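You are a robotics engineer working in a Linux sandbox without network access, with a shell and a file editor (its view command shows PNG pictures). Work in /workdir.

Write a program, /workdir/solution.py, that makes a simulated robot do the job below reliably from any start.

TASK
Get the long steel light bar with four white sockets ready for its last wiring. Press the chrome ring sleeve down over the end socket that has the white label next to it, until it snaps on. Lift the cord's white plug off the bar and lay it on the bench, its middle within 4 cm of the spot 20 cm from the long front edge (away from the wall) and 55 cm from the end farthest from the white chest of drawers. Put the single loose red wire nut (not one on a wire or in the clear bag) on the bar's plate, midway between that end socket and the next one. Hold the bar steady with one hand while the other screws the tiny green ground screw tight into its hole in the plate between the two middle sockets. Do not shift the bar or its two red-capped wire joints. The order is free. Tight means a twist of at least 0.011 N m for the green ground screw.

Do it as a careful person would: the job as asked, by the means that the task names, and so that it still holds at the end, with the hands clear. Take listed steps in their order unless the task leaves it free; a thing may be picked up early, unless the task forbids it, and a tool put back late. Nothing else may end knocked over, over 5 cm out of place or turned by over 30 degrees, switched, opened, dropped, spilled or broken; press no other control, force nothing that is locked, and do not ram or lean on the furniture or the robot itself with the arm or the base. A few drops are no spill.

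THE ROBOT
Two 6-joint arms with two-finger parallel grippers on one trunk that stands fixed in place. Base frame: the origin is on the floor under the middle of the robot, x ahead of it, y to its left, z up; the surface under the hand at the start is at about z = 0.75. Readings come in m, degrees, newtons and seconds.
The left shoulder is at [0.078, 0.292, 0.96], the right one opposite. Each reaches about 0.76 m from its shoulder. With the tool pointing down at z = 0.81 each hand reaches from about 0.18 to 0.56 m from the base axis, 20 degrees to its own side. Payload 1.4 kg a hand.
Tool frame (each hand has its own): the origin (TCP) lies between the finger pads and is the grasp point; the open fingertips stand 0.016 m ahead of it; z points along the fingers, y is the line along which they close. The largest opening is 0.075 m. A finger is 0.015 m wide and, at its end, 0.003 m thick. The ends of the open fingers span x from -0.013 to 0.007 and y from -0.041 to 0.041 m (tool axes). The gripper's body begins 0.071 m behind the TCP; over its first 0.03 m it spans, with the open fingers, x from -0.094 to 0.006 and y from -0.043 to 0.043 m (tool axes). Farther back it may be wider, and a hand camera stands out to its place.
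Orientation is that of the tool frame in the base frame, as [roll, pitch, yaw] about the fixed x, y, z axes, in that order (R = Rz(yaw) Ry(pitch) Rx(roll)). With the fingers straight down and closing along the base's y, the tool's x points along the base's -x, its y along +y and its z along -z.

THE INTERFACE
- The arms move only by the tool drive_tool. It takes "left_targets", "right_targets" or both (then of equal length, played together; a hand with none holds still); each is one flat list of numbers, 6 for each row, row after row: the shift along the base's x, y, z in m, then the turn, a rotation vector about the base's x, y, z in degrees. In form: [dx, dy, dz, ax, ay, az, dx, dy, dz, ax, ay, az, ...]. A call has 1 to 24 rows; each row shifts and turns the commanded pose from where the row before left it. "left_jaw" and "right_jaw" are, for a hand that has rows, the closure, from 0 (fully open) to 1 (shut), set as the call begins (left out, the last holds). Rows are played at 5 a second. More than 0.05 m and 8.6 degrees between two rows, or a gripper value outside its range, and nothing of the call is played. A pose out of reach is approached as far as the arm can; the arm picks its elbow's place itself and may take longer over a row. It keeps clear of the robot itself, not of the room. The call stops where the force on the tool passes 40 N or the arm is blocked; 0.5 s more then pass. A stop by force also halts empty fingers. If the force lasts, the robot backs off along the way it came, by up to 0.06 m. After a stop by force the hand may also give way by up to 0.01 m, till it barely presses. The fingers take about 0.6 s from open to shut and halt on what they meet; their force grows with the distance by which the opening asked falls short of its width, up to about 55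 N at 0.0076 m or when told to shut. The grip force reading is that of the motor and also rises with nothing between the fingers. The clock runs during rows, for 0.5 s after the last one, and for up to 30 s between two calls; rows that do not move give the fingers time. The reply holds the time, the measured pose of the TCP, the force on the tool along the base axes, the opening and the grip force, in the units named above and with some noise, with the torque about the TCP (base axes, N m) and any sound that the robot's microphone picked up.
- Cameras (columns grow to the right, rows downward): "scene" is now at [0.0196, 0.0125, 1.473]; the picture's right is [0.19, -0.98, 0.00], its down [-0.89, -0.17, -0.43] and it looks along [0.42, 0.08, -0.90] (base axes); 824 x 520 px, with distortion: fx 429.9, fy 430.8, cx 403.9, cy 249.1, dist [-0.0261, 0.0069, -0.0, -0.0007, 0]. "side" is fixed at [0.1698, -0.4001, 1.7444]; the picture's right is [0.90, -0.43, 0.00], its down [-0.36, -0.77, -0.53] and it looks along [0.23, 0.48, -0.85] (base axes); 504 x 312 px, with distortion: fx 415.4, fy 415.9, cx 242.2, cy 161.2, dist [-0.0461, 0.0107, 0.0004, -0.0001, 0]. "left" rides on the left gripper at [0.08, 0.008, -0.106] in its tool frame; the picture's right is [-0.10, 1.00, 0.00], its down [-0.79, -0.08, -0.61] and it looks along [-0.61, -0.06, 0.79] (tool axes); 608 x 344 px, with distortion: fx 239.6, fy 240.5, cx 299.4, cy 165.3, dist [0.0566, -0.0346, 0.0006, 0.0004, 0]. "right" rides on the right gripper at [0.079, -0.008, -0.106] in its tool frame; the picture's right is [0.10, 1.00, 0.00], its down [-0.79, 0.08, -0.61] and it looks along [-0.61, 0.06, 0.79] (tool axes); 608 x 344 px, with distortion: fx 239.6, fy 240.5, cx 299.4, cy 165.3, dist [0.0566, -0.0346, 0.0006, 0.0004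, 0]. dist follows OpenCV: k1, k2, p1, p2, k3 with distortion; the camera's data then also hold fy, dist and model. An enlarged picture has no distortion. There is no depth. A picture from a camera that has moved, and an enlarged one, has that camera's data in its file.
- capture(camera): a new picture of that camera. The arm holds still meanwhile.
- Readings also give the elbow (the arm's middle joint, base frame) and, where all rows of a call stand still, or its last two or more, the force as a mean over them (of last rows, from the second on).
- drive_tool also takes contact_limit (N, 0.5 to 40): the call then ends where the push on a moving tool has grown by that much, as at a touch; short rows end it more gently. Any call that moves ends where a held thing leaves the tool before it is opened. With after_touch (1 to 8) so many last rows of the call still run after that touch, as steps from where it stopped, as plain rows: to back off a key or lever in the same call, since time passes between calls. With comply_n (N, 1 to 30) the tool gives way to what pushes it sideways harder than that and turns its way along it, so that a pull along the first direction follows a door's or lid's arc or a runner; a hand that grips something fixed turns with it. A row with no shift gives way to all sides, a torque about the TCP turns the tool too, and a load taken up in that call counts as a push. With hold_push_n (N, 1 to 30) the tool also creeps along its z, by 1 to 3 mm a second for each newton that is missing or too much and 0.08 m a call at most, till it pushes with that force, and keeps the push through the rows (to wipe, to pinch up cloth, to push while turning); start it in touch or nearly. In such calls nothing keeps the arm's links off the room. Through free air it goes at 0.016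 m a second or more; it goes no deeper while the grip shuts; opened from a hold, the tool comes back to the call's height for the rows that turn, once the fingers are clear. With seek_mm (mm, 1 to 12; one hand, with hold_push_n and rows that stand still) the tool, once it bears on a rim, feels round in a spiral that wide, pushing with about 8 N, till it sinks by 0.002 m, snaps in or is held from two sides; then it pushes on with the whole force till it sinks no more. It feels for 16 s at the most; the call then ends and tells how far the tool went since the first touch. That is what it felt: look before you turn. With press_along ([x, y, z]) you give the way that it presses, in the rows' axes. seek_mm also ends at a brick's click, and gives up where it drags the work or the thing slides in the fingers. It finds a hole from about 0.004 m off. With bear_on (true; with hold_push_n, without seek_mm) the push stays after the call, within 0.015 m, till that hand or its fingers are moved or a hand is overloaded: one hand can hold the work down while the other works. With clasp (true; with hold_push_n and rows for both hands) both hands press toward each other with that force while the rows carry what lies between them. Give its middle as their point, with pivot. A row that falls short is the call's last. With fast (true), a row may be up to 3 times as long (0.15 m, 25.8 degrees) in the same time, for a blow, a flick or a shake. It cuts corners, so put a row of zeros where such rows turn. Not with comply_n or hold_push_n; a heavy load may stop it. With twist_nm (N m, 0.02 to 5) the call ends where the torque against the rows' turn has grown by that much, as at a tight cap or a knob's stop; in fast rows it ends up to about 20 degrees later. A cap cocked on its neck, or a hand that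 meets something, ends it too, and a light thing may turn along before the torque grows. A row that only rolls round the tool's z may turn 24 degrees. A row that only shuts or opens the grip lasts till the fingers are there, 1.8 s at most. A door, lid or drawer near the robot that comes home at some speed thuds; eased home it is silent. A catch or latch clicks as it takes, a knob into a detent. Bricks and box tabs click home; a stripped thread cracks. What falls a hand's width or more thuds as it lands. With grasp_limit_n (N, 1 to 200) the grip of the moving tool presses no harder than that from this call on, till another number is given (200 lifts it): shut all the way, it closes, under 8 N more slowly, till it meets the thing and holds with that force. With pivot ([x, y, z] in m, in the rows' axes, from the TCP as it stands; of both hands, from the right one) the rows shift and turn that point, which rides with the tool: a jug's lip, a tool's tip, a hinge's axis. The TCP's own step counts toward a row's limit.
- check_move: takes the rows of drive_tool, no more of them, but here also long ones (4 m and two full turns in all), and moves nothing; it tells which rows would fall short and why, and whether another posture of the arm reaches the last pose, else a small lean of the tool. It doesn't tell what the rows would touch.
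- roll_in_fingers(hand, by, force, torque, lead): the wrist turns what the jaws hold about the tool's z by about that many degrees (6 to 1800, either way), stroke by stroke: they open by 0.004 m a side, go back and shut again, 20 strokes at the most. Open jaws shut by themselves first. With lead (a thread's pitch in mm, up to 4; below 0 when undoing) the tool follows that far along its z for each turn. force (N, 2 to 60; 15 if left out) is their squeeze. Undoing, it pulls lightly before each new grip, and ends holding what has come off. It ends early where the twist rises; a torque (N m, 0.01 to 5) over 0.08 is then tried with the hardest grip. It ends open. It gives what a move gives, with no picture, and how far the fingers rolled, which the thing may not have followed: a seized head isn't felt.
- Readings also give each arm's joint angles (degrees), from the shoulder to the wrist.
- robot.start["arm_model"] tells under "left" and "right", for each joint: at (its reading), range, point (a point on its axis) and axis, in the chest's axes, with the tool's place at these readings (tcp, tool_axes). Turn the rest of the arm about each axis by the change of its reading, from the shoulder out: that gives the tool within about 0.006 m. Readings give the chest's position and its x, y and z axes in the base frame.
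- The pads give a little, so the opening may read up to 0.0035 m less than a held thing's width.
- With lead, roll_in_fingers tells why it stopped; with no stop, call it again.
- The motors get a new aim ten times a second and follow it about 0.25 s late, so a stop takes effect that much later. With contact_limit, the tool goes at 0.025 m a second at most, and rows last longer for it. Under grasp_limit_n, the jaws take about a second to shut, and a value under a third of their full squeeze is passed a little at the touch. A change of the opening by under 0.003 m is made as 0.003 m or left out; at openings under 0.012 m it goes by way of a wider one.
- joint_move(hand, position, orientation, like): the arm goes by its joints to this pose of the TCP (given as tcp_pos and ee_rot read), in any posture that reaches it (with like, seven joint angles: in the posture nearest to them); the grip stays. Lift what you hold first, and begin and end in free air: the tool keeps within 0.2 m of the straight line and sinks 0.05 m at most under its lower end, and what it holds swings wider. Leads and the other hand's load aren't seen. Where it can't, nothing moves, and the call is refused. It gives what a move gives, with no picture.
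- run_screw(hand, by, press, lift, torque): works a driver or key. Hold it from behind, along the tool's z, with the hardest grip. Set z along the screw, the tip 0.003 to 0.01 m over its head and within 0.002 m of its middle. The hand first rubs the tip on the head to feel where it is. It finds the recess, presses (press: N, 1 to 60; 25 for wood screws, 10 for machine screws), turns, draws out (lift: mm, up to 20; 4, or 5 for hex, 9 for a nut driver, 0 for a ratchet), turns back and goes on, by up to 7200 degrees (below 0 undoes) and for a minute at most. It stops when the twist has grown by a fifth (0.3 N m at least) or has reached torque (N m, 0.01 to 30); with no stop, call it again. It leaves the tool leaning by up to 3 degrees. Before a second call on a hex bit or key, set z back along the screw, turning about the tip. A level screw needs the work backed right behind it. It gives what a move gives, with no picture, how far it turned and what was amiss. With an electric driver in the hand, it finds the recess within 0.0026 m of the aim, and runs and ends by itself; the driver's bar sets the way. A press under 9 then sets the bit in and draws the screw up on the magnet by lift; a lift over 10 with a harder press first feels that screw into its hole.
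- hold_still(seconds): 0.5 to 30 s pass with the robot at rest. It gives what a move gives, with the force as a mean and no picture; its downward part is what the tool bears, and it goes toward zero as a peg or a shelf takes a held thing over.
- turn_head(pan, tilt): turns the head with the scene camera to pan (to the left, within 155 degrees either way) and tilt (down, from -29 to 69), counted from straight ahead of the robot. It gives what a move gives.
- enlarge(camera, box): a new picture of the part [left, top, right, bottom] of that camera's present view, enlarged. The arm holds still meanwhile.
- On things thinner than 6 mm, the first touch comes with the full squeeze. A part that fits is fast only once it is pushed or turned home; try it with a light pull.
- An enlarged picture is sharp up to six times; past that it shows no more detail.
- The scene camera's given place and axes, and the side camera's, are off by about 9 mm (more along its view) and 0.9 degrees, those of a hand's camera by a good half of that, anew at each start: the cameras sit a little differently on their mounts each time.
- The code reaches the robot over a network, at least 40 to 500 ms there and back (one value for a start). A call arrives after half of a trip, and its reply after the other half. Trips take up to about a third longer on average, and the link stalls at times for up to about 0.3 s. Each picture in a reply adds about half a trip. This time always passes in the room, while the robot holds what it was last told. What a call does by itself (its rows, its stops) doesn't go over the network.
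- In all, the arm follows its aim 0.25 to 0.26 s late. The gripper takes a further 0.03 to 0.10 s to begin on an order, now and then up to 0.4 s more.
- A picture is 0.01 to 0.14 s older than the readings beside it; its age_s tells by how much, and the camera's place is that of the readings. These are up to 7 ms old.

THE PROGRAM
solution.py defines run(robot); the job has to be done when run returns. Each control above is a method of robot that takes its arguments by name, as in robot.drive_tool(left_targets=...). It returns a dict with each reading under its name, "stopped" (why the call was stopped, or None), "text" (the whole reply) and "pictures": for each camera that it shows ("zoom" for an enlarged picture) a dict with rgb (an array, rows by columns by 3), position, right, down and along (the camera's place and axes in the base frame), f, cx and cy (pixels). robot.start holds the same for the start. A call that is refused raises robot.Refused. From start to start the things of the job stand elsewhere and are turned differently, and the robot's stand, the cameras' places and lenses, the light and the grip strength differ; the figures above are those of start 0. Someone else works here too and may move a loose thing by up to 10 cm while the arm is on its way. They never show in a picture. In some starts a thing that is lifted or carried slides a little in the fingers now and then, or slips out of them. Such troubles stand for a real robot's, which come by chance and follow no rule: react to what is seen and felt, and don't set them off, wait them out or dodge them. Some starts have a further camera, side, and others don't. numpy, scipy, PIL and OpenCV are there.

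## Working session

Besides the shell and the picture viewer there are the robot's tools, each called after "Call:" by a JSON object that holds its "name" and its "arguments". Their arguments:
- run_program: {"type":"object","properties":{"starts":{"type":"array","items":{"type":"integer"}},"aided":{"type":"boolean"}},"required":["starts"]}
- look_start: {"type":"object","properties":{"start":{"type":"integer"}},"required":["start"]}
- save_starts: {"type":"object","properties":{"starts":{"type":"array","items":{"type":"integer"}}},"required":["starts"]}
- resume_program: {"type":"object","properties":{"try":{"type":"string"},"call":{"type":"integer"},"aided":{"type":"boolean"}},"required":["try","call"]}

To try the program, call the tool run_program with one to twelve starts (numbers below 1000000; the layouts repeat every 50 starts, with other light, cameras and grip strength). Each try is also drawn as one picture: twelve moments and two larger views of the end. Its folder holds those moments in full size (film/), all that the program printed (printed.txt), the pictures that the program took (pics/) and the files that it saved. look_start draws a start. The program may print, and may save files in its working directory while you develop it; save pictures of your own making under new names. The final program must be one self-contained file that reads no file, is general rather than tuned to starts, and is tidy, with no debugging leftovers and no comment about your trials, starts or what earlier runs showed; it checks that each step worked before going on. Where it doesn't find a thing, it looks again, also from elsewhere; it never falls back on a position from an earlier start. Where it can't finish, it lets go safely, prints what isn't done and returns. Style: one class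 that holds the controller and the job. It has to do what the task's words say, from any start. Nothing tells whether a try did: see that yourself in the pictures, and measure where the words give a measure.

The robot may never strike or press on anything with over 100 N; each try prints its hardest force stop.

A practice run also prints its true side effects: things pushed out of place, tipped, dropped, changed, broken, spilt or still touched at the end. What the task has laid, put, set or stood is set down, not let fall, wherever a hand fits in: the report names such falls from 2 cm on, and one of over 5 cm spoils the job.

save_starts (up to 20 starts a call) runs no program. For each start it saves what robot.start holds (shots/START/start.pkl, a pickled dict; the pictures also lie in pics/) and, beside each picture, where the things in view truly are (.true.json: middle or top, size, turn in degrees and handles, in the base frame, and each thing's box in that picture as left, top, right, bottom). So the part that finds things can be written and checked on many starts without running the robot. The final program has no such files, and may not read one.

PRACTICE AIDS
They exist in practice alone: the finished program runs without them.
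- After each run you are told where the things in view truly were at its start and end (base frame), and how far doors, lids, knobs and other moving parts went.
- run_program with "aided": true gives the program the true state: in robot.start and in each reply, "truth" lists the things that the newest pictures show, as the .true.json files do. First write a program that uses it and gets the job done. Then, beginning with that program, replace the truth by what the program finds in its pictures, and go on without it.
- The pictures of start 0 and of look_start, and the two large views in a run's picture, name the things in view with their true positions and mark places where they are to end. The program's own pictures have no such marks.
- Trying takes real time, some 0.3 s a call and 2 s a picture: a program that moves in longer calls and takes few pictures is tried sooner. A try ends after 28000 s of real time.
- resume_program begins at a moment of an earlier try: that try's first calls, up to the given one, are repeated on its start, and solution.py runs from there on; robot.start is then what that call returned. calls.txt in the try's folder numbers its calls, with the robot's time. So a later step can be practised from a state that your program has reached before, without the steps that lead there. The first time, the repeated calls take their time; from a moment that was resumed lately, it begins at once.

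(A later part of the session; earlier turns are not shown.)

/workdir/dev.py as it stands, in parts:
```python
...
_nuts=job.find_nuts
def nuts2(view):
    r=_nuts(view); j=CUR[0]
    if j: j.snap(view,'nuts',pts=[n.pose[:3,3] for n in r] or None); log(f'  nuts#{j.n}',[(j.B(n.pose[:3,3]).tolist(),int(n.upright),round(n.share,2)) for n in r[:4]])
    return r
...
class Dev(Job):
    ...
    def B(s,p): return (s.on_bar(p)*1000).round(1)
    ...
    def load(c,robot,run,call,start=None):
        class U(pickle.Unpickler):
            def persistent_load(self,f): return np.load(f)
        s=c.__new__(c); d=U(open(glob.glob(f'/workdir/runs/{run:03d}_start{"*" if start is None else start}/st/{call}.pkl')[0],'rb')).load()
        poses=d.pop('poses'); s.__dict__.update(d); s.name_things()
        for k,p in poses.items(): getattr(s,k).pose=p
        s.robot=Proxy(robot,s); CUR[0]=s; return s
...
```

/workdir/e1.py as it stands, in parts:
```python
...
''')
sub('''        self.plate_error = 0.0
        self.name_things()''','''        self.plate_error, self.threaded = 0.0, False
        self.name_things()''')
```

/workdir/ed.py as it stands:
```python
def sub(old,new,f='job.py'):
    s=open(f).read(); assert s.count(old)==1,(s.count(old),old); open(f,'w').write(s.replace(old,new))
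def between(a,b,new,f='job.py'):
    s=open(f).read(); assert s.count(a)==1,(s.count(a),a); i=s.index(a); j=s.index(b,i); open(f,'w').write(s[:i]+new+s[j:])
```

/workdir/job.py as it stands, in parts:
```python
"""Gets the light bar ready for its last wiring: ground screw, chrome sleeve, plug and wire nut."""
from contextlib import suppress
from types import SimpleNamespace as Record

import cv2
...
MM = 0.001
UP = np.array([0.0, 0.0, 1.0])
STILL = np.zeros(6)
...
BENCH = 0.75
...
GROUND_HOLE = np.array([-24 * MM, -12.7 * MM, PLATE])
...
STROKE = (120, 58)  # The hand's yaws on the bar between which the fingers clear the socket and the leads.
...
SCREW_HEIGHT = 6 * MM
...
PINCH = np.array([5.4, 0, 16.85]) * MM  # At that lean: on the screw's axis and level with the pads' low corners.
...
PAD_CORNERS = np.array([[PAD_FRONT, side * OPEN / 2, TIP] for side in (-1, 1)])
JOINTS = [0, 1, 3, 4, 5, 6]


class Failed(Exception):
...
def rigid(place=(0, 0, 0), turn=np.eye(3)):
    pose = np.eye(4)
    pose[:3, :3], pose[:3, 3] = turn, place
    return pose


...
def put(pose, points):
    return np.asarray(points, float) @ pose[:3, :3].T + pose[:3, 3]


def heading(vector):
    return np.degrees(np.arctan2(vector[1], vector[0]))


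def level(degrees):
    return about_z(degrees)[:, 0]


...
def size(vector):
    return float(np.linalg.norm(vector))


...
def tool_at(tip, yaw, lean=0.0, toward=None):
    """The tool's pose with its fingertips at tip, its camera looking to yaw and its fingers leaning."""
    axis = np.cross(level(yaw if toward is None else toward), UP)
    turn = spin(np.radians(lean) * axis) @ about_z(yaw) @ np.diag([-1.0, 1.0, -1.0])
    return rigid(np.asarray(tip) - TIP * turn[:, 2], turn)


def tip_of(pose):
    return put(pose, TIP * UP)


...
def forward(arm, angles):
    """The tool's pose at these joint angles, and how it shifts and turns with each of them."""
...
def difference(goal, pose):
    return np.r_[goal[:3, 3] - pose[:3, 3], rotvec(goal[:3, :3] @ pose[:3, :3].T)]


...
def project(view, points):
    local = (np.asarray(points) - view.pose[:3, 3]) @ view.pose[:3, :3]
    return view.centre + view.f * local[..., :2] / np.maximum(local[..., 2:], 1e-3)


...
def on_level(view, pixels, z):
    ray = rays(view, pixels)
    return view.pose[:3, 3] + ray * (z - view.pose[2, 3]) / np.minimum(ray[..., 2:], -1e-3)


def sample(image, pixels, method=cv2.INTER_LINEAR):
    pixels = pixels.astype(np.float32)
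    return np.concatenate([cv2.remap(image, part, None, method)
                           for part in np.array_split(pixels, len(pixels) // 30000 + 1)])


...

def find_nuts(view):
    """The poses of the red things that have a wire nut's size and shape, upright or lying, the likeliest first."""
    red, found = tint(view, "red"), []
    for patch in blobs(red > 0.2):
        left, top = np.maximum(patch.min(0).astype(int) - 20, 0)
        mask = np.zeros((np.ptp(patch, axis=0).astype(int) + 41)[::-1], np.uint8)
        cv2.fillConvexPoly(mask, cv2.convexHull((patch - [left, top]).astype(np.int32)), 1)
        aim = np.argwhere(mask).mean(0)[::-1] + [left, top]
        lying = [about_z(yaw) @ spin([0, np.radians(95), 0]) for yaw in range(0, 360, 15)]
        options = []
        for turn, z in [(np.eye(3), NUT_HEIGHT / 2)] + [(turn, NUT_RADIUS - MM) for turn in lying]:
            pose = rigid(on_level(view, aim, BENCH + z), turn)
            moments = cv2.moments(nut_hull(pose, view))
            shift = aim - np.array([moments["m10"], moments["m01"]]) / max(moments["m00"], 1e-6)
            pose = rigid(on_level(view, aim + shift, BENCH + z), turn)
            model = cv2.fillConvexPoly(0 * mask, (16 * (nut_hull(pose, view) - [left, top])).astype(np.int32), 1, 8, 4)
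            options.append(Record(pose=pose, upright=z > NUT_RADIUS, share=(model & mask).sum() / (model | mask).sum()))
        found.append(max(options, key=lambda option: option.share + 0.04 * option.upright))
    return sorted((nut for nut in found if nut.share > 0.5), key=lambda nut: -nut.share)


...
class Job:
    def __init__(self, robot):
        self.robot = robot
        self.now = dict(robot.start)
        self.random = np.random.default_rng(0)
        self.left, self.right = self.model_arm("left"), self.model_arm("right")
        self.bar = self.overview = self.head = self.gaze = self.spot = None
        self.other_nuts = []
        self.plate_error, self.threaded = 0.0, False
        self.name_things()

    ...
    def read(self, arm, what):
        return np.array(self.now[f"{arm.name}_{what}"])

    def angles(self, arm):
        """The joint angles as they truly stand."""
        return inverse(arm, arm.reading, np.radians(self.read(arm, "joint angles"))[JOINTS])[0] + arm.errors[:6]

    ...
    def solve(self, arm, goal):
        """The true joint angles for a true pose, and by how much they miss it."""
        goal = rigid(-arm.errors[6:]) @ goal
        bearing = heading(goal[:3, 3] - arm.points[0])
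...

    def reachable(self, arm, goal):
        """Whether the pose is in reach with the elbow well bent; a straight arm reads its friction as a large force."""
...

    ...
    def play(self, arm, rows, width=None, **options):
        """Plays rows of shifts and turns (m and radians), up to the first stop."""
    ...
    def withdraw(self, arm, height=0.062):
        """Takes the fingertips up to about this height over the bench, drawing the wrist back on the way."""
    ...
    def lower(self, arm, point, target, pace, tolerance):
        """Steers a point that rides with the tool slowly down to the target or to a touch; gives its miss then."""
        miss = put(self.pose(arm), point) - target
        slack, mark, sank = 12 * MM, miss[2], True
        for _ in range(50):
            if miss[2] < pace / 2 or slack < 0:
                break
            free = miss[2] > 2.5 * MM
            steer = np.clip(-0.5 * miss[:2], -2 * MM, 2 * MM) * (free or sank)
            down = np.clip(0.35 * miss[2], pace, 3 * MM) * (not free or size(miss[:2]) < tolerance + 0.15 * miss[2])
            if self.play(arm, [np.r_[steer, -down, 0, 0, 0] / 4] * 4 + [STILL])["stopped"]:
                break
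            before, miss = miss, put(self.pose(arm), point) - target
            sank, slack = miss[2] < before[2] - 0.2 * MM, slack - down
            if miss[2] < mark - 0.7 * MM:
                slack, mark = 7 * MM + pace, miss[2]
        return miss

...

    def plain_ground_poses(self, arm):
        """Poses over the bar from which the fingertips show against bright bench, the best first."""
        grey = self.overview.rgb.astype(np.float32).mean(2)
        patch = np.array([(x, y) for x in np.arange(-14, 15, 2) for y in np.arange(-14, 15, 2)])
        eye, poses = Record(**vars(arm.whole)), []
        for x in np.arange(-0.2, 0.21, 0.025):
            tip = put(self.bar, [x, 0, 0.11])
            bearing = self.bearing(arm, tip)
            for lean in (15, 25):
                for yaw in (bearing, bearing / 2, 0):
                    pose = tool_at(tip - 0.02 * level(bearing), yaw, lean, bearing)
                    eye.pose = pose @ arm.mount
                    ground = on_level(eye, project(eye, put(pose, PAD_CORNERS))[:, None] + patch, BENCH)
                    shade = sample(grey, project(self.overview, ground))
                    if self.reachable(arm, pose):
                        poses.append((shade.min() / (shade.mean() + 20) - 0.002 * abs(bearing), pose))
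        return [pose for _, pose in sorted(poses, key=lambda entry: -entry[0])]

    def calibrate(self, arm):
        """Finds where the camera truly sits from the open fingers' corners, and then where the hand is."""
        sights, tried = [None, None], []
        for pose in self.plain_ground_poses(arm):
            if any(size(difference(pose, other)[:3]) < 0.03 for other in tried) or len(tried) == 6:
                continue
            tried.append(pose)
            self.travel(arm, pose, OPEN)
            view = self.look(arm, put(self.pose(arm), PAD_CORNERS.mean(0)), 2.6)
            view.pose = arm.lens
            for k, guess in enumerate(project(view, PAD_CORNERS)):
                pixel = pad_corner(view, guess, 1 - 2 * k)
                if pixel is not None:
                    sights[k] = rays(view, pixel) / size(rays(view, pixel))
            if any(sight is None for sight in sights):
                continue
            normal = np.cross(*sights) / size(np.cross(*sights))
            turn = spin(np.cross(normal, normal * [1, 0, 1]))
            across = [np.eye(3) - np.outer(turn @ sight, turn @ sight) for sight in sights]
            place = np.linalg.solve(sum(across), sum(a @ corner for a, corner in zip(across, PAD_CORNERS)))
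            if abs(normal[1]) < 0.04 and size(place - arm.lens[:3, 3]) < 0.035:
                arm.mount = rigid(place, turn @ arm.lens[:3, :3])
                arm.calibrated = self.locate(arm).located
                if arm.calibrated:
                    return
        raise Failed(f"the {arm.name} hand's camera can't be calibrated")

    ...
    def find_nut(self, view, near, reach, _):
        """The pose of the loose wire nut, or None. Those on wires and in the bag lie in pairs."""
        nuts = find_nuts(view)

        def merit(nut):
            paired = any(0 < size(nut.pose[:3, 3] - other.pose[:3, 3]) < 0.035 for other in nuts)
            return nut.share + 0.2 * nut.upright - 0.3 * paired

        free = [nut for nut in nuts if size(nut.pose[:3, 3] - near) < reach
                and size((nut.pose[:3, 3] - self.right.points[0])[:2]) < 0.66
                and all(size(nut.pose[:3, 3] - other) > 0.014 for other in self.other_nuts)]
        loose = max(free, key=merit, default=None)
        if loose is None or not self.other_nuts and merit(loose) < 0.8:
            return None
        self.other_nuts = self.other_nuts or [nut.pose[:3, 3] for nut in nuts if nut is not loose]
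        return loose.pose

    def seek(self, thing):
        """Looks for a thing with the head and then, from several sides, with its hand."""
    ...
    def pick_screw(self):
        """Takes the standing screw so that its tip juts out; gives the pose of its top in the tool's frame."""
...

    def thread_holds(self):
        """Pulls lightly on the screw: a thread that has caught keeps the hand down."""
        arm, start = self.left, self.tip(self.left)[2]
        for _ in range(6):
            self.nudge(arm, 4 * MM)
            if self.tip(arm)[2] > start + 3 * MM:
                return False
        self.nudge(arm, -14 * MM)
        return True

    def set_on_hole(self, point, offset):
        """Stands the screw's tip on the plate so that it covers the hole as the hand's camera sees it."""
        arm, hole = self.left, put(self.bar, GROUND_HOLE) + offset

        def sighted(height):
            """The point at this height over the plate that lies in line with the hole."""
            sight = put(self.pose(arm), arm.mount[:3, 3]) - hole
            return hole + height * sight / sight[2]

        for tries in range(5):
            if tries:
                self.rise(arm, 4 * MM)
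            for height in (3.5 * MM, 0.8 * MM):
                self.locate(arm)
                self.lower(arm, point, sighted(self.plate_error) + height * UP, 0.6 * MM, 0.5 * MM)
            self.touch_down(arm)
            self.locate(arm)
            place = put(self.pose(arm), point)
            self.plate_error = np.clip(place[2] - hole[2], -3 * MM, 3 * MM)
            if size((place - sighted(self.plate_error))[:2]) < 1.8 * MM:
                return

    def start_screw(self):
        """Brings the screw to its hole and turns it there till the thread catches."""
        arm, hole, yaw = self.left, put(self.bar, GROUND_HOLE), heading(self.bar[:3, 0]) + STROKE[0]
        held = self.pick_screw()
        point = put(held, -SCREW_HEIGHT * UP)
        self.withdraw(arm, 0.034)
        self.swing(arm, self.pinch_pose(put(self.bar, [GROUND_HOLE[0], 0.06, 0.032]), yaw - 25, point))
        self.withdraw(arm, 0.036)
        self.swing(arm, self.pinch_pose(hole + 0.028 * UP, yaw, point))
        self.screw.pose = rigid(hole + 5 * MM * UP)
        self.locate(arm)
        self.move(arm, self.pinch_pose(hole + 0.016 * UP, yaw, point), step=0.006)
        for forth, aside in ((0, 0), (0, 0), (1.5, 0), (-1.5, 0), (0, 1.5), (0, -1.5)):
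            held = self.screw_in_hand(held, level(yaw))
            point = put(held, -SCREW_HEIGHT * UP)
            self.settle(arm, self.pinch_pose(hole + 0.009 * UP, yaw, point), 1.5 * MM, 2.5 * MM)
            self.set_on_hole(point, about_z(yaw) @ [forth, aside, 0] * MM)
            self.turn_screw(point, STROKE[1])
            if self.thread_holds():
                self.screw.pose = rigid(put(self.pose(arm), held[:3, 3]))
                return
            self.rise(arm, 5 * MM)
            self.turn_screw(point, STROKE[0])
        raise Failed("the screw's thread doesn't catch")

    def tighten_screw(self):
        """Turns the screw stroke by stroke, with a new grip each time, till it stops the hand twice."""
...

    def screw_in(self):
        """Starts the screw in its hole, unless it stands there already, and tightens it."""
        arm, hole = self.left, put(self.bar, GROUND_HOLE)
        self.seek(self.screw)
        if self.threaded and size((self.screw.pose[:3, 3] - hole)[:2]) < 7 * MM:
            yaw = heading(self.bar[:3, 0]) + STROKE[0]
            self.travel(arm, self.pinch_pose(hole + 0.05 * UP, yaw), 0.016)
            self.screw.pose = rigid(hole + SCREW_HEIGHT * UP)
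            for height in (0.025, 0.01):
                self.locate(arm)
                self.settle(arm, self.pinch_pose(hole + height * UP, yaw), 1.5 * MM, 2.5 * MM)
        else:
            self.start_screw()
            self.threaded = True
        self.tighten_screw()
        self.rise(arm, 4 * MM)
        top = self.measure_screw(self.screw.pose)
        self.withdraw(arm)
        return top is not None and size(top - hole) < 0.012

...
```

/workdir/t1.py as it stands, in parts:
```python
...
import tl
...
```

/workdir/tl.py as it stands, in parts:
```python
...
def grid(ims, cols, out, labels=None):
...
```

View /workdir/v/a.png

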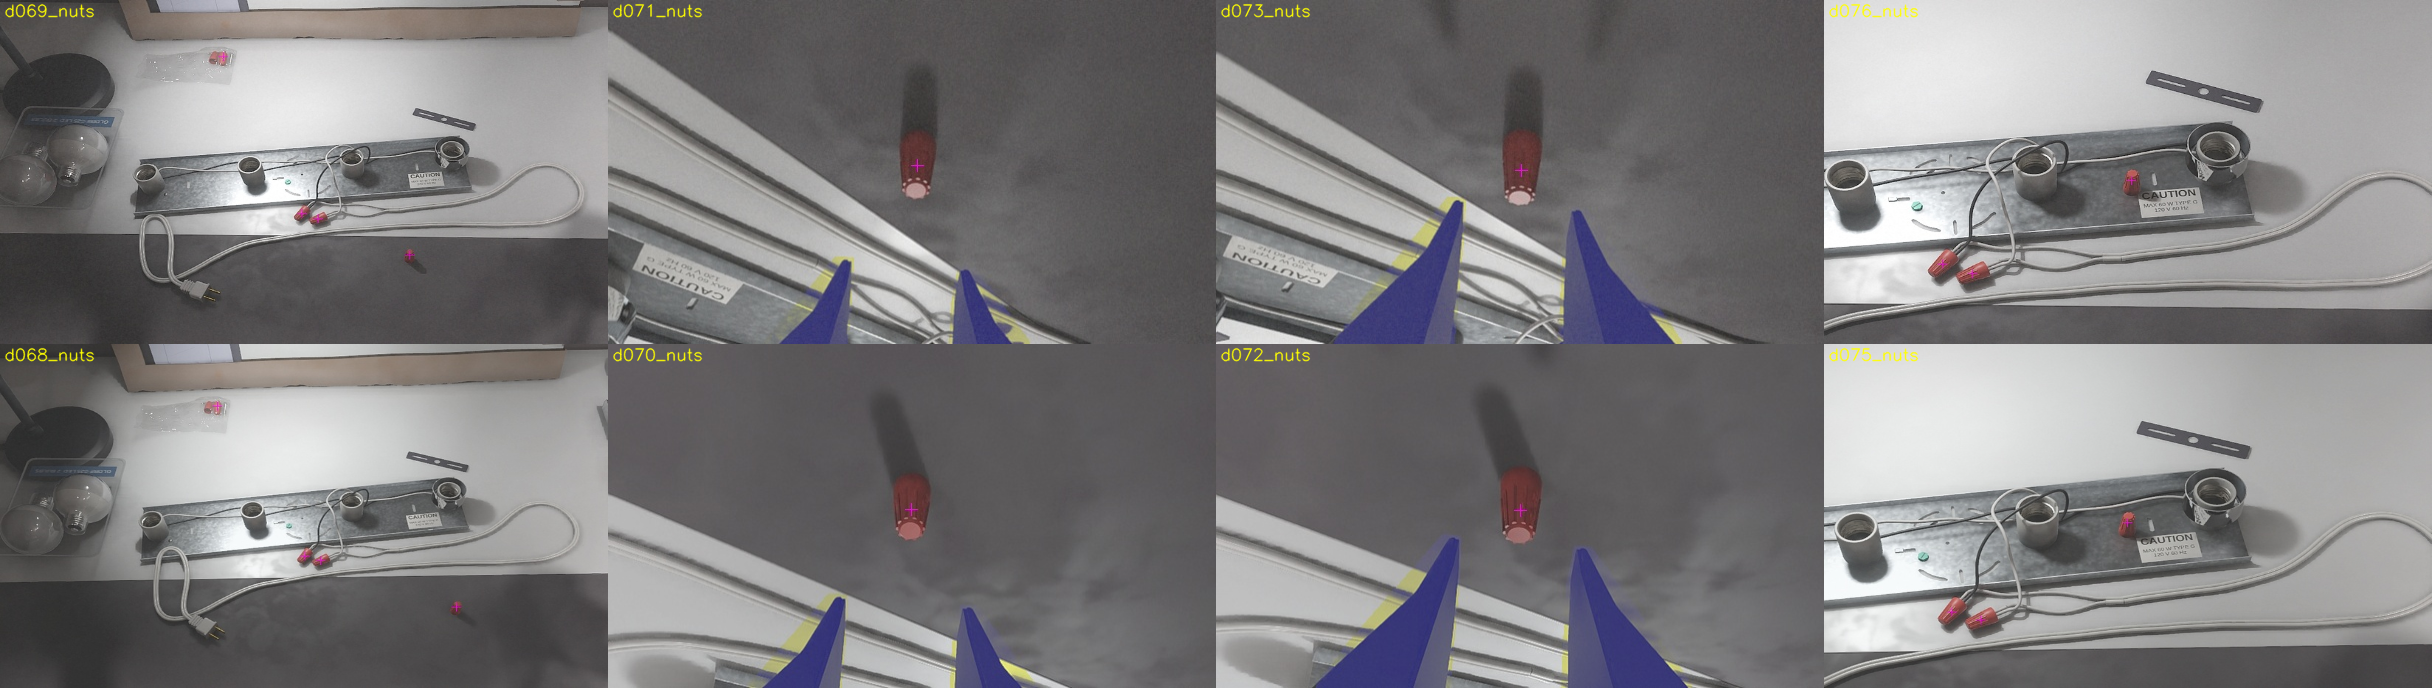

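```bash
cd /workdir; cat > e6.py <<'EOF'
from ed import *
# nut posture
sub('''def find_nuts(view):
    """The poses of the red things that have a wire nut's size and shape, upright or lying, the likeliest first."""''',
'''def find_nuts(view, favour):
    """The red things of a wire nut's size and shape, the likeliest first; an upright fit gets this head start."""''')
sub("option.share + 0.04 * option.upright","option.share + favour * option.upright")
sub('''        nuts = find_nuts(view)
''','''        favour = 0.04
        if reach < 0.05:
            favour = 0.2 if self.nut.pose[2, 2] > 0.7 else -0.2
        nuts = find_nuts(view, favour)
''')
# lower: force limit
sub('''            if miss[2] < pace / 2 or slack < 0:
                break
''','''            if miss[2] < pace / 2 or slack < 0 or self.read(arm, "ft_force")[2] > 6:
                break
''')
# pull test
sub('''JOINTS = [0, 1, 3, 4, 5, 6]
''','''JOINTS = [0, 1, 3, 4, 5, 6]
JOINT_STIFFNESS = np.array([80, 80, 80, 40, 10, 10])
''')
between('''    def thread_holds(self):''','''    def set_on_hole''','''    def thread_holds(self):
        """Pulls the screw lightly and straight up: a thread that has caught keeps the hand down."""
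        arm, start = self.left, self.tip(self.left)[2]
        pose, jacobian = forward(arm, self.angles(arm))
        one_newton = np.r_[UP, np.cross(pose[:3, :3] @ PINCH, UP)]
        give = jacobian @ (jacobian.T @ one_newton / JOINT_STIFFNESS)
        for _ in range(7):
            self.play(arm, [give / 6] * 6 + [STILL] * 2)
            if self.tip(arm)[2] > start + 3 * MM:
                return False
            if self.read(arm, "ft_force")[2] < -4.2:
                break
        self.play(arm, [-give / 3] * 10 + [STILL] * 2)
        return True

''')
between('''    def start_screw(self):''','''        point = put(held, -SCREW_HEIGHT * UP)
        self.withdraw(arm, 0.034)''','''    def start_screw(self, held):
        """Brings the screw to its hole and turns it there till the thread catches."""
        arm, hole, yaw = self.left, put(self.bar, GROUND_HOLE), heading(self.bar[:3, 0]) + STROKE[0]
''')
between('''    def screw_in(self):''','''        self.tighten_screw()
''','''    def screw_in(self):
        """Starts the screw in its hole, unless it sits there already, and tightens it."""
        arm, hole = self.left, put(self.bar, GROUND_HOLE)
        self.seek(self.screw)
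        held = self.pick_screw()
        if size(self.screw.pose[:3, 3] - hole) > 0.012 or not self.thread_holds():
            self.start_screw(held)
''')
sub("        self.plate_error, self.threaded = 0.0, False\n","        self.plate_error = 0.0\n")
# calibration
between('''    def plain_ground_poses(self, arm):''','''    def calibrate(self''','''    def plain_ground_poses(self, arm):
        """Some unlike poses over the bar from which the fingertips show against bright bench, the best first."""
        grey = self.overview.rgb.astype(np.float32).mean(2)
        patch = np.array([(x, y) for x in np.arange(-14, 15, 2) for y in np.arange(-14, 15, 2)])
        eye, options, chosen = Record(**vars(arm.whole)), [], []
        for x, lean, swivel in product(np.arange(-0.2, 0.26, 0.025), (15, 22, 29, 36), (1, 0.5, 0)):
            tip = put(self.bar, [x, 0, 0.11])
            bearing = self.bearing(arm, tip)
            pose = tool_at(tip - 0.02 * level(bearing), swivel * bearing, lean, bearing)
            eye.pose = pose @ arm.mount
            ground = on_level(eye, project(eye, put(pose, PAD_CORNERS))[:, None] + patch, BENCH)
            shade = sample(grey, project(self.overview, ground))
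            merit = shade.min() / (shade.mean() + 20) - 0.002 * abs(bearing) - 0.003 * lean
            options.append(Record(pose=pose, merit=merit, ground=ground.mean(1)))
        for option in sorted(options, key=lambda option: -option.merit):
            unlike = all(size(option.ground - other.ground) > 0.025 for other in chosen)
            if len(chosen) < 8 and unlike and self.reachable(arm, option.pose):
                chosen.append(option)
        return [option.pose for option in chosen]

''')
sub('''        sights, tried = [None, None], []
        for pose in self.plain_ground_poses(arm):
            if any(size(difference(pose, other)[:3]) < 0.03 for other in tried) or len(tried) == 6:
                continue
            tried.append(pose)
''','''        sights = [None, None]
        for pose in self.plain_ground_poses(arm):
''')
sub("from contextlib import suppress\n","from contextlib import suppress\nfrom itertools import product\n")
sub('''def nuts2(view):
    r=_nuts(view)''','''def nuts2(view,favour):
    r=_nuts(view,favour)''','dev.py')
EOF
python e6.py; cat > t23.py <<'EOF'
from dev import *
from tl import grid
class R: start={}
ims=[]
for st in (45,8,17,31,40,10):
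    j=Dev.load(R,47,8,st)
    im=j.overview.rgb[...,::-1].copy()
    for arm in (j.left,j.right):
        t=time.time(); P=j.plain_ground_poses(arm)
        print(st,arm.name,round(time.time()-t,1),[(int(j.B(tip_of(p))[0]),round(np.degrees(np.arccos(-p[2,2]))),round(np.degrees(j.solve(arm,p)[0][2]))) for p in P])
        for k,p in enumerate(P):
            eye=Record(**vars(arm.whole)); eye.pose=p@arm.mount
            g=on_level(eye,project(eye,put(p,PAD_CORNERS)),BENCH)
            for u,v in project(j.overview,g): cv2.putText(im,str(k),(int(u)-4,int(v)+4),0,.45,(0,0,255) if arm is j.left else (255,0,0),1)
    ims.append(im)
grid(ims,2,'v/a.png')
EOF
python t23.py
```

```text
45 left 0.1 [(-81, 22, 79), (-57, 22, 76), (-105, 22, 82), (-57, 22, 75), (-129, 22, 84), (-81, 29, 91), (-33, 22, 72), (-105, 29, 93)]
45 right 0.2 [(84, 29, 37), (133, 29, 53), (108, 29, 47), (254, 22, 56), (254, 22, 56), (157, 29, 59), (108, 29, 45), (230, 22, 53)]
8 left 0.1 [(-81, 22, 71), (-106, 22, 74), (-57, 22, 68), (-81, 29, 84), (-130, 22, 77), (-106, 29, 87), (-81, 29, 85), (-33, 22, 63)]
8 right 0.2 [(108, 29, 40), (83, 29, 36), (108, 29, 41), (132, 29, 48), (253, 22, 48), (253, 22, 48), (156, 29, 53), (229, 22, 44)]
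17 left 0.1 [(-85, 22, 89), (-61, 22, 85), (-134, 29, 106), (-109, 29, 103), (-158, 22, 99), (-109, 29, 104), (-134, 22, 97), (-134, 29, 107)]
17 right 0.1 [(34, 22, 70), (58, 22, 75), (58, 29, 88), (58, 29, 87), (82, 22, 79), (82, 29, 91), (82, 29, 90), (82, 29, 92)]
31 left 0.1 [(-85, 22, 85), (-61, 22, 81), (-109, 29, 99), (-109, 29, 100), (-133, 22, 93), (-133, 29, 103), (-133, 29, 103), (-157, 22, 95)]
31 right 0.1 [(34, 22, 62), (58, 22, 67), (58, 29, 81), (58, 29, 81), (82, 22, 72), (82, 29, 84), (82, 29, 85), (9, 22, 59)]
40 left 0.1 [(-83, 22, 74), (-107, 22, 77), (-83, 22, 73), (-58, 22, 70), (-107, 29, 89), (-107, 29, 90), (-131, 22, 80), (-34, 22, 65)]
40 right 0.2 [(58, 29, 52), (83, 29, 58), (58, 29, 53), (83, 29, 59), (107, 29, 63), (107, 22, 43), (83, 29, 61), (107, 29, 64)]
10 left 0.1 [(-81, 22, 99), (-57, 22, 96), (-105, 22, 101), (-129, 22, 103), (-81, 29, 108), (-81, 29, 109), (-105, 29, 111), (-33, 22, 93)]
10 right 0.1 [(61, 22, 36), (85, 29, 67), (85, 22, 47), (109, 22, 55), (109, 29, 72), (61, 29, 60), (158, 29, 80), (254, 22, 80)]
```

View /workdir/v/a.png

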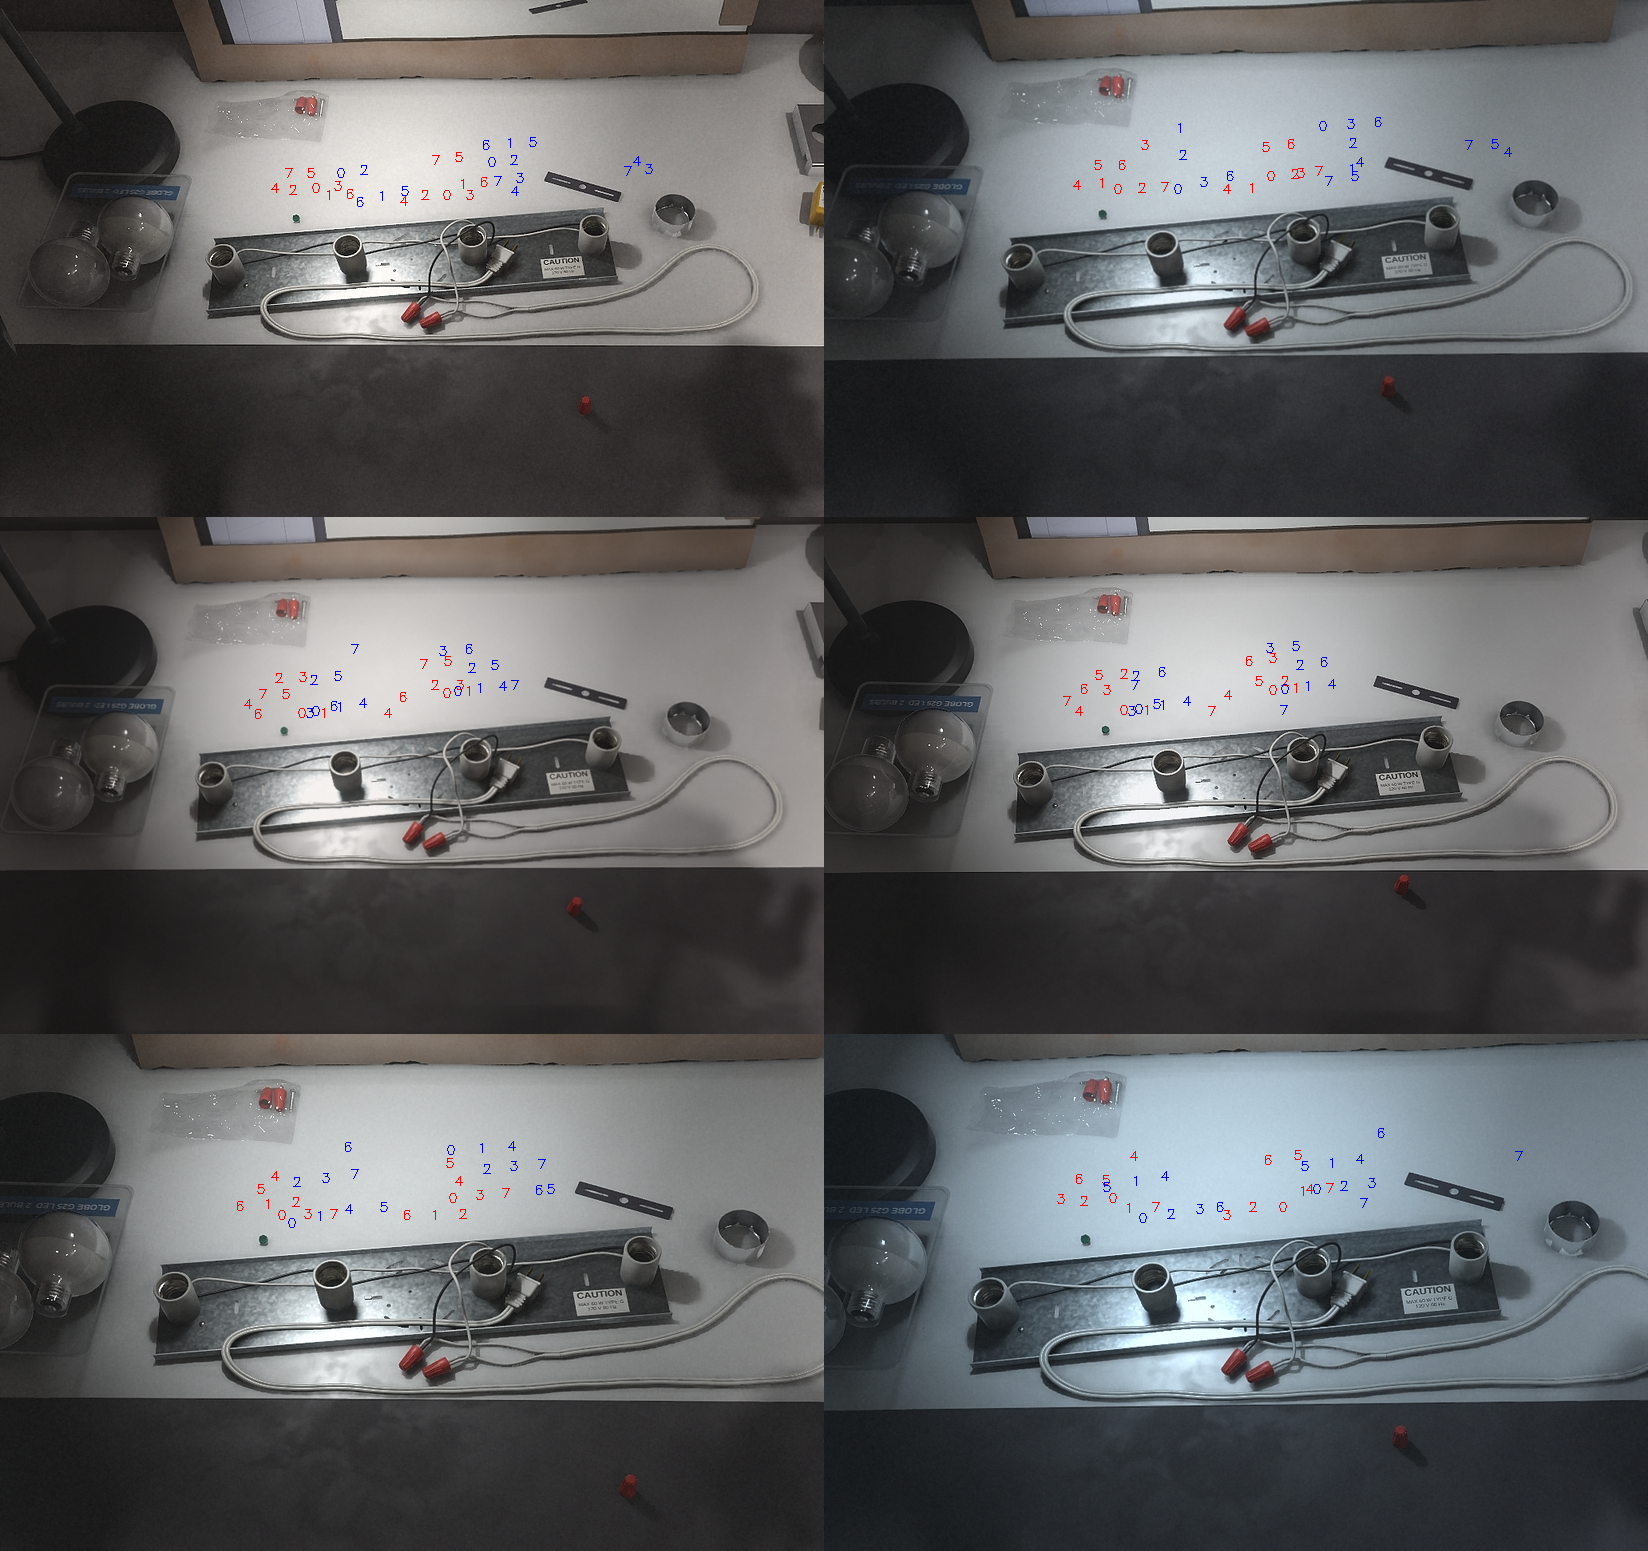

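```bash
cd /workdir; cat > e7.py <<'EOF'
from ed import *
sub("for x in np.arange(-14, 15, 2) for y in np.arange(-14, 15, 2)","for x in range(-20, 21, 2) for y in range(-20, 21, 2)")
sub("options.append(Record(pose=pose, merit=merit, ground=ground.mean(1)))","options.append(Record(pose=pose, merit=merit, ground=ground.mean(1), beyond=rigid(0.015 * level(bearing))))")
sub("self.reachable(arm, option.pose):\n                chosen","self.reachable(arm, option.beyond @ option.pose):\n                chosen")
EOF
python e7.py; python t23.py
```

```text
45 left 0.1 [(-57, 22, 76), (-33, 22, 72), (-129, 22, 84), (-153, 22, 85), (-57, 29, 88), (-8, 22, 68), (-57, 29, 88), (-81, 29, 91)]
45 right 0.2 [(254, 22, 56), (254, 29, 73), (230, 29, 71), (205, 29, 67), (230, 29, 70), (254, 29, 73), (230, 29, 70), (254, 29, 72)]
8 left 0.1 [(-57, 22, 68), (-33, 22, 63), (-130, 22, 77), (-81, 29, 85), (-106, 29, 87), (-9, 22, 57), (-154, 22, 79), (-81, 29, 84)]
8 right 0.2 [(156, 29, 53), (253, 29, 67), (229, 29, 65), (229, 29, 64), (204, 29, 62), (204, 29, 62), (229, 29, 65), (253, 29, 67)]
17 left 0.1 [(-61, 22, 85), (-134, 22, 97), (-134, 29, 107), (-158, 22, 100), (-109, 29, 104), (-37, 22, 80), (-109, 29, 103), (-158, 29, 110)]
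17 right 0.1 [(34, 22, 70), (58, 22, 75), (82, 22, 79), (106, 29, 93), (106, 29, 94), (130, 29, 96), (82, 29, 91), (226, 22, 91)]
31 left 0.1 [(-61, 22, 81), (-133, 22, 93), (-133, 29, 103), (-36, 22, 76), (-157, 22, 96), (-109, 29, 100), (-109, 29, 99), (-85, 29, 96)]
31 right 0.1 [(34, 22, 62), (58, 22, 67), (82, 22, 72), (106, 29, 88), (106, 29, 88), (82, 29, 85), (226, 22, 86), (130, 29, 90)]
40 left 0.1 [(-58, 22, 70), (-107, 29, 90), (-131, 22, 81), (-34, 22, 65), (-131, 29, 92), (-155, 22, 83), (-83, 29, 87), (-83, 29, 86)]
40 right 0.2 [(107, 29, 64), (131, 29, 68), (83, 29, 59), (252, 22, 65), (228, 22, 64), (252, 29, 80), (228, 29, 79), (204, 29, 76)]
10 left 0.1 [(-57, 22, 96), (-33, 22, 93), (-129, 22, 103), (-153, 22, 104), (-81, 29, 109), (-9, 22, 90), (-81, 29, 109), (-57, 29, 106)]
10 right 0.1 [(109, 22, 55), (109, 29, 72), (254, 22, 80), (85, 29, 67), (254, 29, 93), (206, 29, 87), (61, 29, 60), (230, 29, 91)]
```

Call:
{"name": "run_program", "arguments": {"starts": [45,14,15,16,18,19,20,21,22,24,26,27], "aided": true}}

```text
start 45: the program ran to its end; ended at 1971 s after 922 calls; force stops 0; side effects: sleeve tipped; picture: runs/048_start45/film.png
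truly, at the start (base frame, m): fourth lampholder middle [0.579, -0.097, 0.767], turned to 0.0 degrees (shut -2.0, open 2.0); extension cord plug middle [0.556, 0.012, 0.76], turned -121.0 degrees; bench top top [0.51, -0.06, 0.75], turned -90.0 degrees; spare wire nut middle [0.36, -0.078, 0.762], turned -51.0 degrees; light bar last gap top [0.564, -0.026, 0.752], turned -84.0 degrees; vanity light bar middle [0.557, 0.119, 0.76], turned -84.0 degrees; wire nut middle [0.478, 0.118, 0.757], turned -127.0 degrees; wire nut middle [0.468, 0.094, 0.757], turned -152.0 degrees; second lampholder middle [0.549, 0.192, 0.767], turned to 0.0 degrees (shut -2.0, open 2.0); first lampholder middle [0.535, 0.336, 0.767], turned to 0.0 degrees (shut -2.0, open 2.0); live cord tail middle [0.497, 0.051, 0.753]; white lead middle [0.544, 0.066, 0.78]; neutral cord tail middle [0.481, 0.035, 0.753]; black lead middle [0.551, 0.062, 0.784]; third lampholder middle [0.564, 0.047, 0.767], turned to 0.0 degrees (shut -2.0, open 2.0); split cord end middle [0.488, -0.012, 0.752], turned -90.0 degrees
truly, at the end (base frame, m): fourth lampholder middle [0.555, -0.074, 0.767], turned to 0.1 degrees (shut -2.0, open 2.0); extension cord plug middle [0.346, 0.243, 0.758], turned 154.0 degrees; bench top top [0.51, -0.06, 0.75], turned -90.0 degrees; spare wire nut middle [0.36, -0.078, 0.762], turned -51.0 degrees; light bar last gap top [0.544, -0.002, 0.752], turned -88.0 degrees; vanity light bar middle [0.547, 0.143, 0.76], turned -88.0 degrees; globe bulb middle [0.523, 0.501, 0.791], turned -92.0 degrees; blister pack lid middle [0.559, 0.471, 0.812], turned -2.0 degrees; globe bulb middle [0.559, 0.441, 0.791], turned 88.0 degrees; bulb blister pack middle [0.559, 0.471,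 0.771], turned -2.0 degrees; plug-in lampholder middle [0.54, -0.595, 0.803], turned -90.0 degrees; first lampholder middle [0.539, 0.36, 0.767], turned to -0.0 degrees (shut -2.0, open 2.0); test button middle [0.55, -0.634, 0.792], slid to -0.0 (shut 0.0, open 0.003); battery cap middle [0.624, -0.477, 0.759], turned 99.0 degrees; outlet tester middle [0.628, -0.391, 0.763], turned -107.0 degrees; second lampholder middle [0.545, 0.216, 0.767], turned to -0.0 degrees (shut -2.0, open 2.0)
truly, parts that move: fourth lampholder turns from -2 (shut) to 2 (open) degrees: 0 at the start, 0 to 0.1 on the way, 0.1 at the end; second lampholder turns from -2 (shut) to 2 (open) degrees: 0 at the start, 0 to 0 on the way, -0 at the end; first lampholder turns from -2 (shut) to 2 (open) degrees: 0 at the start, 0 to 0 on the way, -0 at the end; third lampholder turns from -2 (shut) to 2 (open) degrees: 0 at the start, 0 to 0 on the way, -0 at the end; power block switch turns from -12 (shut) to 12 (open) degrees: -12 at the start, -12 to -12 on the way, -12 at the end; dimmer knob turns from -135 (shut) to 135 (open) degrees: 135 at the start, 135 to 135 on the way, 135 at the end; voltage pen button slides from 0 (shut) to 2 (open) mm: -0 at the start, -0 to -0 on the way, -0 at the end; reset button slides from 0 (shut) to 3 (open) mm: -0 at the start, -0 to -0 on the way, -0 at the end
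< lay_plug @4-46 False 159s
< lay_plug @46-79 False 128s
< lay_plug @79-87 True 24s
< screw_in @103-408 True 909s
< drive_screw @87-413 True 960s
< press_sleeve @413-516 False 236s
< press_sleeve @516-576 RAISED Failed("the hand can't get at the sleeve")
< press_sleeve @577-638 RAISED Failed("the hand can't get at the sleeve")
< press_sleeve @639-701 RAISED Failed("the hand can't get at the sleeve")
The sleeve isn't snapped on: the hand can't get at the sleeve.
< place_nut @702-745 RAISED Failed("the hand can't get at the wire nut")
< place_nut @746-789 RAISED Failed("the hand can't get at the wire nut")
< place_nut @790-833 RAISED Failed("the hand can't get at the wire nut")
< place_nut @834-877 RAISED Failed("the hand can't get at the wire nut")
< place_nut @878-921 RAISED Failed("the hand can't get at the wire nut")
The wire nut isn't on the plate: the hand can't get at the wire nut.
robot time 1970.7 calls 922

start 14: the program ran to its end; ended at 42 s after 17 calls; force stops 0; side effects: none; picture: runs/048_start14/film.png
truly, at the start (base frame, m): fourth lampholder middle [0.529, -0.097, 0.767], turned to 0.0 degrees (shut -2.0, open 2.0); extension cord plug middle [0.506, 0.012, 0.76], turned -121.0 degrees; bench top top [0.46, -0.06, 0.75], turned -90.0 degrees; spare wire nut middle [0.309, -0.033, 0.762], turned 172.0 degrees; light bar last gap top [0.514, -0.026, 0.752], turned -84.0 degrees; vanity light bar middle [0.507, 0.119, 0.76], turned -84.0 degrees; wire nut middle [0.428, 0.118, 0.757], turned -127.0 degrees; wire nut middle [0.418, 0.094, 0.757], turned -152.0 degrees; plug-in lampholder middle [0.49, -0.595, 0.803], turned -90.0 degrees; second lampholder middle [0.499, 0.192, 0.767], turned to 0.0 degrees (shut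 -2.0, open 2.0); white lead middle [0.494, 0.066, 0.78]; black lead middle [0.501, 0.062, 0.784]; live cord tail middle [0.447, 0.051, 0.753]; neutral cord tail middle [0.431, 0.035, 0.753]; reset button middle [0.48, -0.634, 0.792], slid to -0.0 (shut 0.0, open 0.003); test button middle [0.5, -0.634, 0.792], slid to -0.0 (shut 0.0, open 0.003)
truly, at the end (base frame, m): fourth lampholder middle [0.529, -0.097, 0.767], turned to 0.0 degrees (shut -2.0, open 2.0); extension cord plug middle [0.506, 0.012, 0.76], turned -121.0 degrees; bench top top [0.46, -0.06, 0.75], turned -90.0 degrees; spare wire nut middle [0.309, -0.033, 0.762], turned 172.0 degrees; light bar last gap top [0.514, -0.026, 0.752], turned -84.0 degrees; vanity light bar middle [0.507, 0.119, 0.76], turned -84.0 degrees; globe bulb middle [0.473, 0.501, 0.791], turned -92.0 degrees; blister pack lid middle [0.509, 0.471, 0.812], turned -2.0 degrees; globe bulb middle [0.509, 0.441, 0.791], turned 88.0 degrees; plug-in lampholder middle [0.49, -0.595, 0.803], turned -90.0 degrees; bulb blister pack middle [0.509, 0.471, 0.771], turned -2.0 degrees; reset button middle [0.48, -0.634, 0.792], slid to -0.0 (shut 0.0, open 0.003); test button middle [0.5, -0.634, 0.792], slid to -0.0 (shut 0.0, open 0.003); first lampholder middle [0.485, 0.336, 0.767], turned to 0.0 degrees (shut -2.0, open 2.0); power block switch middle [0.49, -0.692, 0.794], turned to -12.0 degrees (shut -12.0, open 12.0); battery cap middle [0.574, -0.477, 0.759], turned 99.0 degrees
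truly, parts that move: fourth lampholder turns from -2 (shut) to 2 (open) degrees: 0 at the start, 0 to 0 on the way, 0 at the end; second lampholder turns from -2 (shut) to 2 (open) degrees: 0 at the start, 0 to 0 on the way, 0 at the end; reset button slides from 0 (shut) to 3 (open) mm: -0 at the start, -0 to -0 on the way, -0 at the end; test button slides from 0 (shut) to 3 (open) mm: -0 at the start, -0 to -0 on the way, -0 at the end; power block switch turns from -12 (shut) to 12 (open) degrees: -12 at the start, -12 to -12 on the way, -12 at the end; first lampholder turns from -2 (shut) to 2 (open) degrees: 0 at the start, 0 to 0 on the way, 0 at the end
The light bar isn't found: the light bar isn't to be seen.
Nothing of the job is done.
robot time 42.2 calls 17

start 15: the program ran to its end; ended at 937 s after 491 calls; force stops 0; side effects: none; picture: runs/048_start15/film.png
truly, at the start (base frame, m): fourth lampholder middle [0.529, -0.147, 0.767], turned to 0.0 degrees (shut -2.0, open 2.0); extension cord plug middle [0.506, -0.038, 0.76], turned -121.0 degrees; bench top top [0.46, -0.11, 0.75], turned -90.0 degrees; spare wire nut middle [0.295, -0.128, 0.762], turned -44.0 degrees; light bar last gap top [0.514, -0.076, 0.752], turned -84.0 degrees; vanity light bar middle [0.507, 0.069, 0.76], turned -84.0 degrees; wire nut middle [0.418, 0.044, 0.757], turned -152.0 degrees; wire nut middle [0.428, 0.068, 0.757], turned -127.0 degrees; white wire splice middle [0.423, 0.035, 0.757], turned -152.0 degrees; neutral cord tail middle [0.431, -0.015, 0.753]; live cord tail middle [0.447, 0.001, 0.753]; white lead middle [0.494, 0.016, 0.78]; black lead middle [0.501, 0.012, 0.784]; second lampholder middle [0.499, 0.142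, 0.767], turned to 0.0 degrees (shut -2.0, open 2.0); split cord end middle [0.438, -0.062, 0.752], turned -90.0 degrees; extension cord middle [0.442, -0.062, 0.754]
truly, at the end (base frame, m): fourth lampholder middle [0.529, -0.147, 0.767], turned to -0.0 degrees (shut -2.0, open 2.0); extension cord plug middle [0.306, 0.195, 0.758], turned 148.0 degrees; bench top top [0.46, -0.11, 0.75], turned -90.0 degrees; spare wire nut middle [0.52, -0.076, 0.764], turned -32.0 degrees; light bar last gap top [0.513, -0.076, 0.752], turned -84.0 degrees; vanity light bar middle [0.505, 0.069, 0.76], turned -84.0 degrees; globe bulb middle [0.473, 0.451, 0.791], turned -92.0 degrees; blister pack lid middle [0.509, 0.421, 0.812], turned -2.0 degrees; globe bulb middle [0.509, 0.391, 0.791], turned 88.0 degrees; bulb blister pack middle [0.509, 0.421, 0.771], turned -2.0 degrees; first lampholder middle [0.482, 0.286, 0.767], turned to 0.0 degrees (shut -2.0, open 2.0); outlet tester middle [0.578, -0.441, 0.763], turned -107.0 degrees; battery cap middle [0.574, -0.527, 0.759], turned 99.0 degrees; desk lamp swivel middle [0.676, 0.502, 1.062], turned to 0.2 degrees (shut -60.0, open 60.0); voltage pen middle [0.585, -0.6, 0.759], turned 99.0 degrees; desk lamp arm middle [0.655, 0.374, 1.119], turned to -0.0 degrees (shut 0.0, open 40.0)
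truly, parts that move: fourth lampholder turns from -2 (shut) to 2 (open) degrees: 0 at the start, 0 to 0 on the way, -0 at the end; second lampholder turns from -2 (shut) to 2 (open) degrees: 0 at the start, 0 to 0 on the way, 0 at the end; first lampholder turns from -2 (shut) to 2 (open) degrees: 0 at the start, 0 to 0 on the way, 0 at the end; reset button slides from 0 (shut) to 3 (open) mm: -0 at the start, -0 to -0 on the way, -0 at the end; test button slides from 0 (shut) to 3 (open) mm: -0 at the start, -0 to -0 on the way, -0 at the end; desk lamp swivel turns from -60 (shut) to 60 (open) degrees: 0 at the start, 0 to 0.2 on the way, 0.2 at the end; third lampholder turns from -2 (shut) to 2 (open) degrees: 0 at the start, 0 to 0 on the way, 0 at the end; desk lamp arm turns from 0 (shut) to 40 (open) degrees: -0 at the start, -0 to -0 on the way, -0 at the end
< lay_plug @5-37 False 127s
< lay_plug @37-72 False 142s
< lay_plug @72-80 True 39s
< screw_in @96-381 True 850s
< drive_screw @80-387 True 901s
< press_sleeve @387-450 True 124s
< place_nut @450-484 False 69s
< place_nut @484-491 True 13s
robot time 936.5 calls 491

start 16: the program ran to its end; ended at 1165 s after 534 calls; force stops 0; side effects: none; picture: runs/048_start16/film.png
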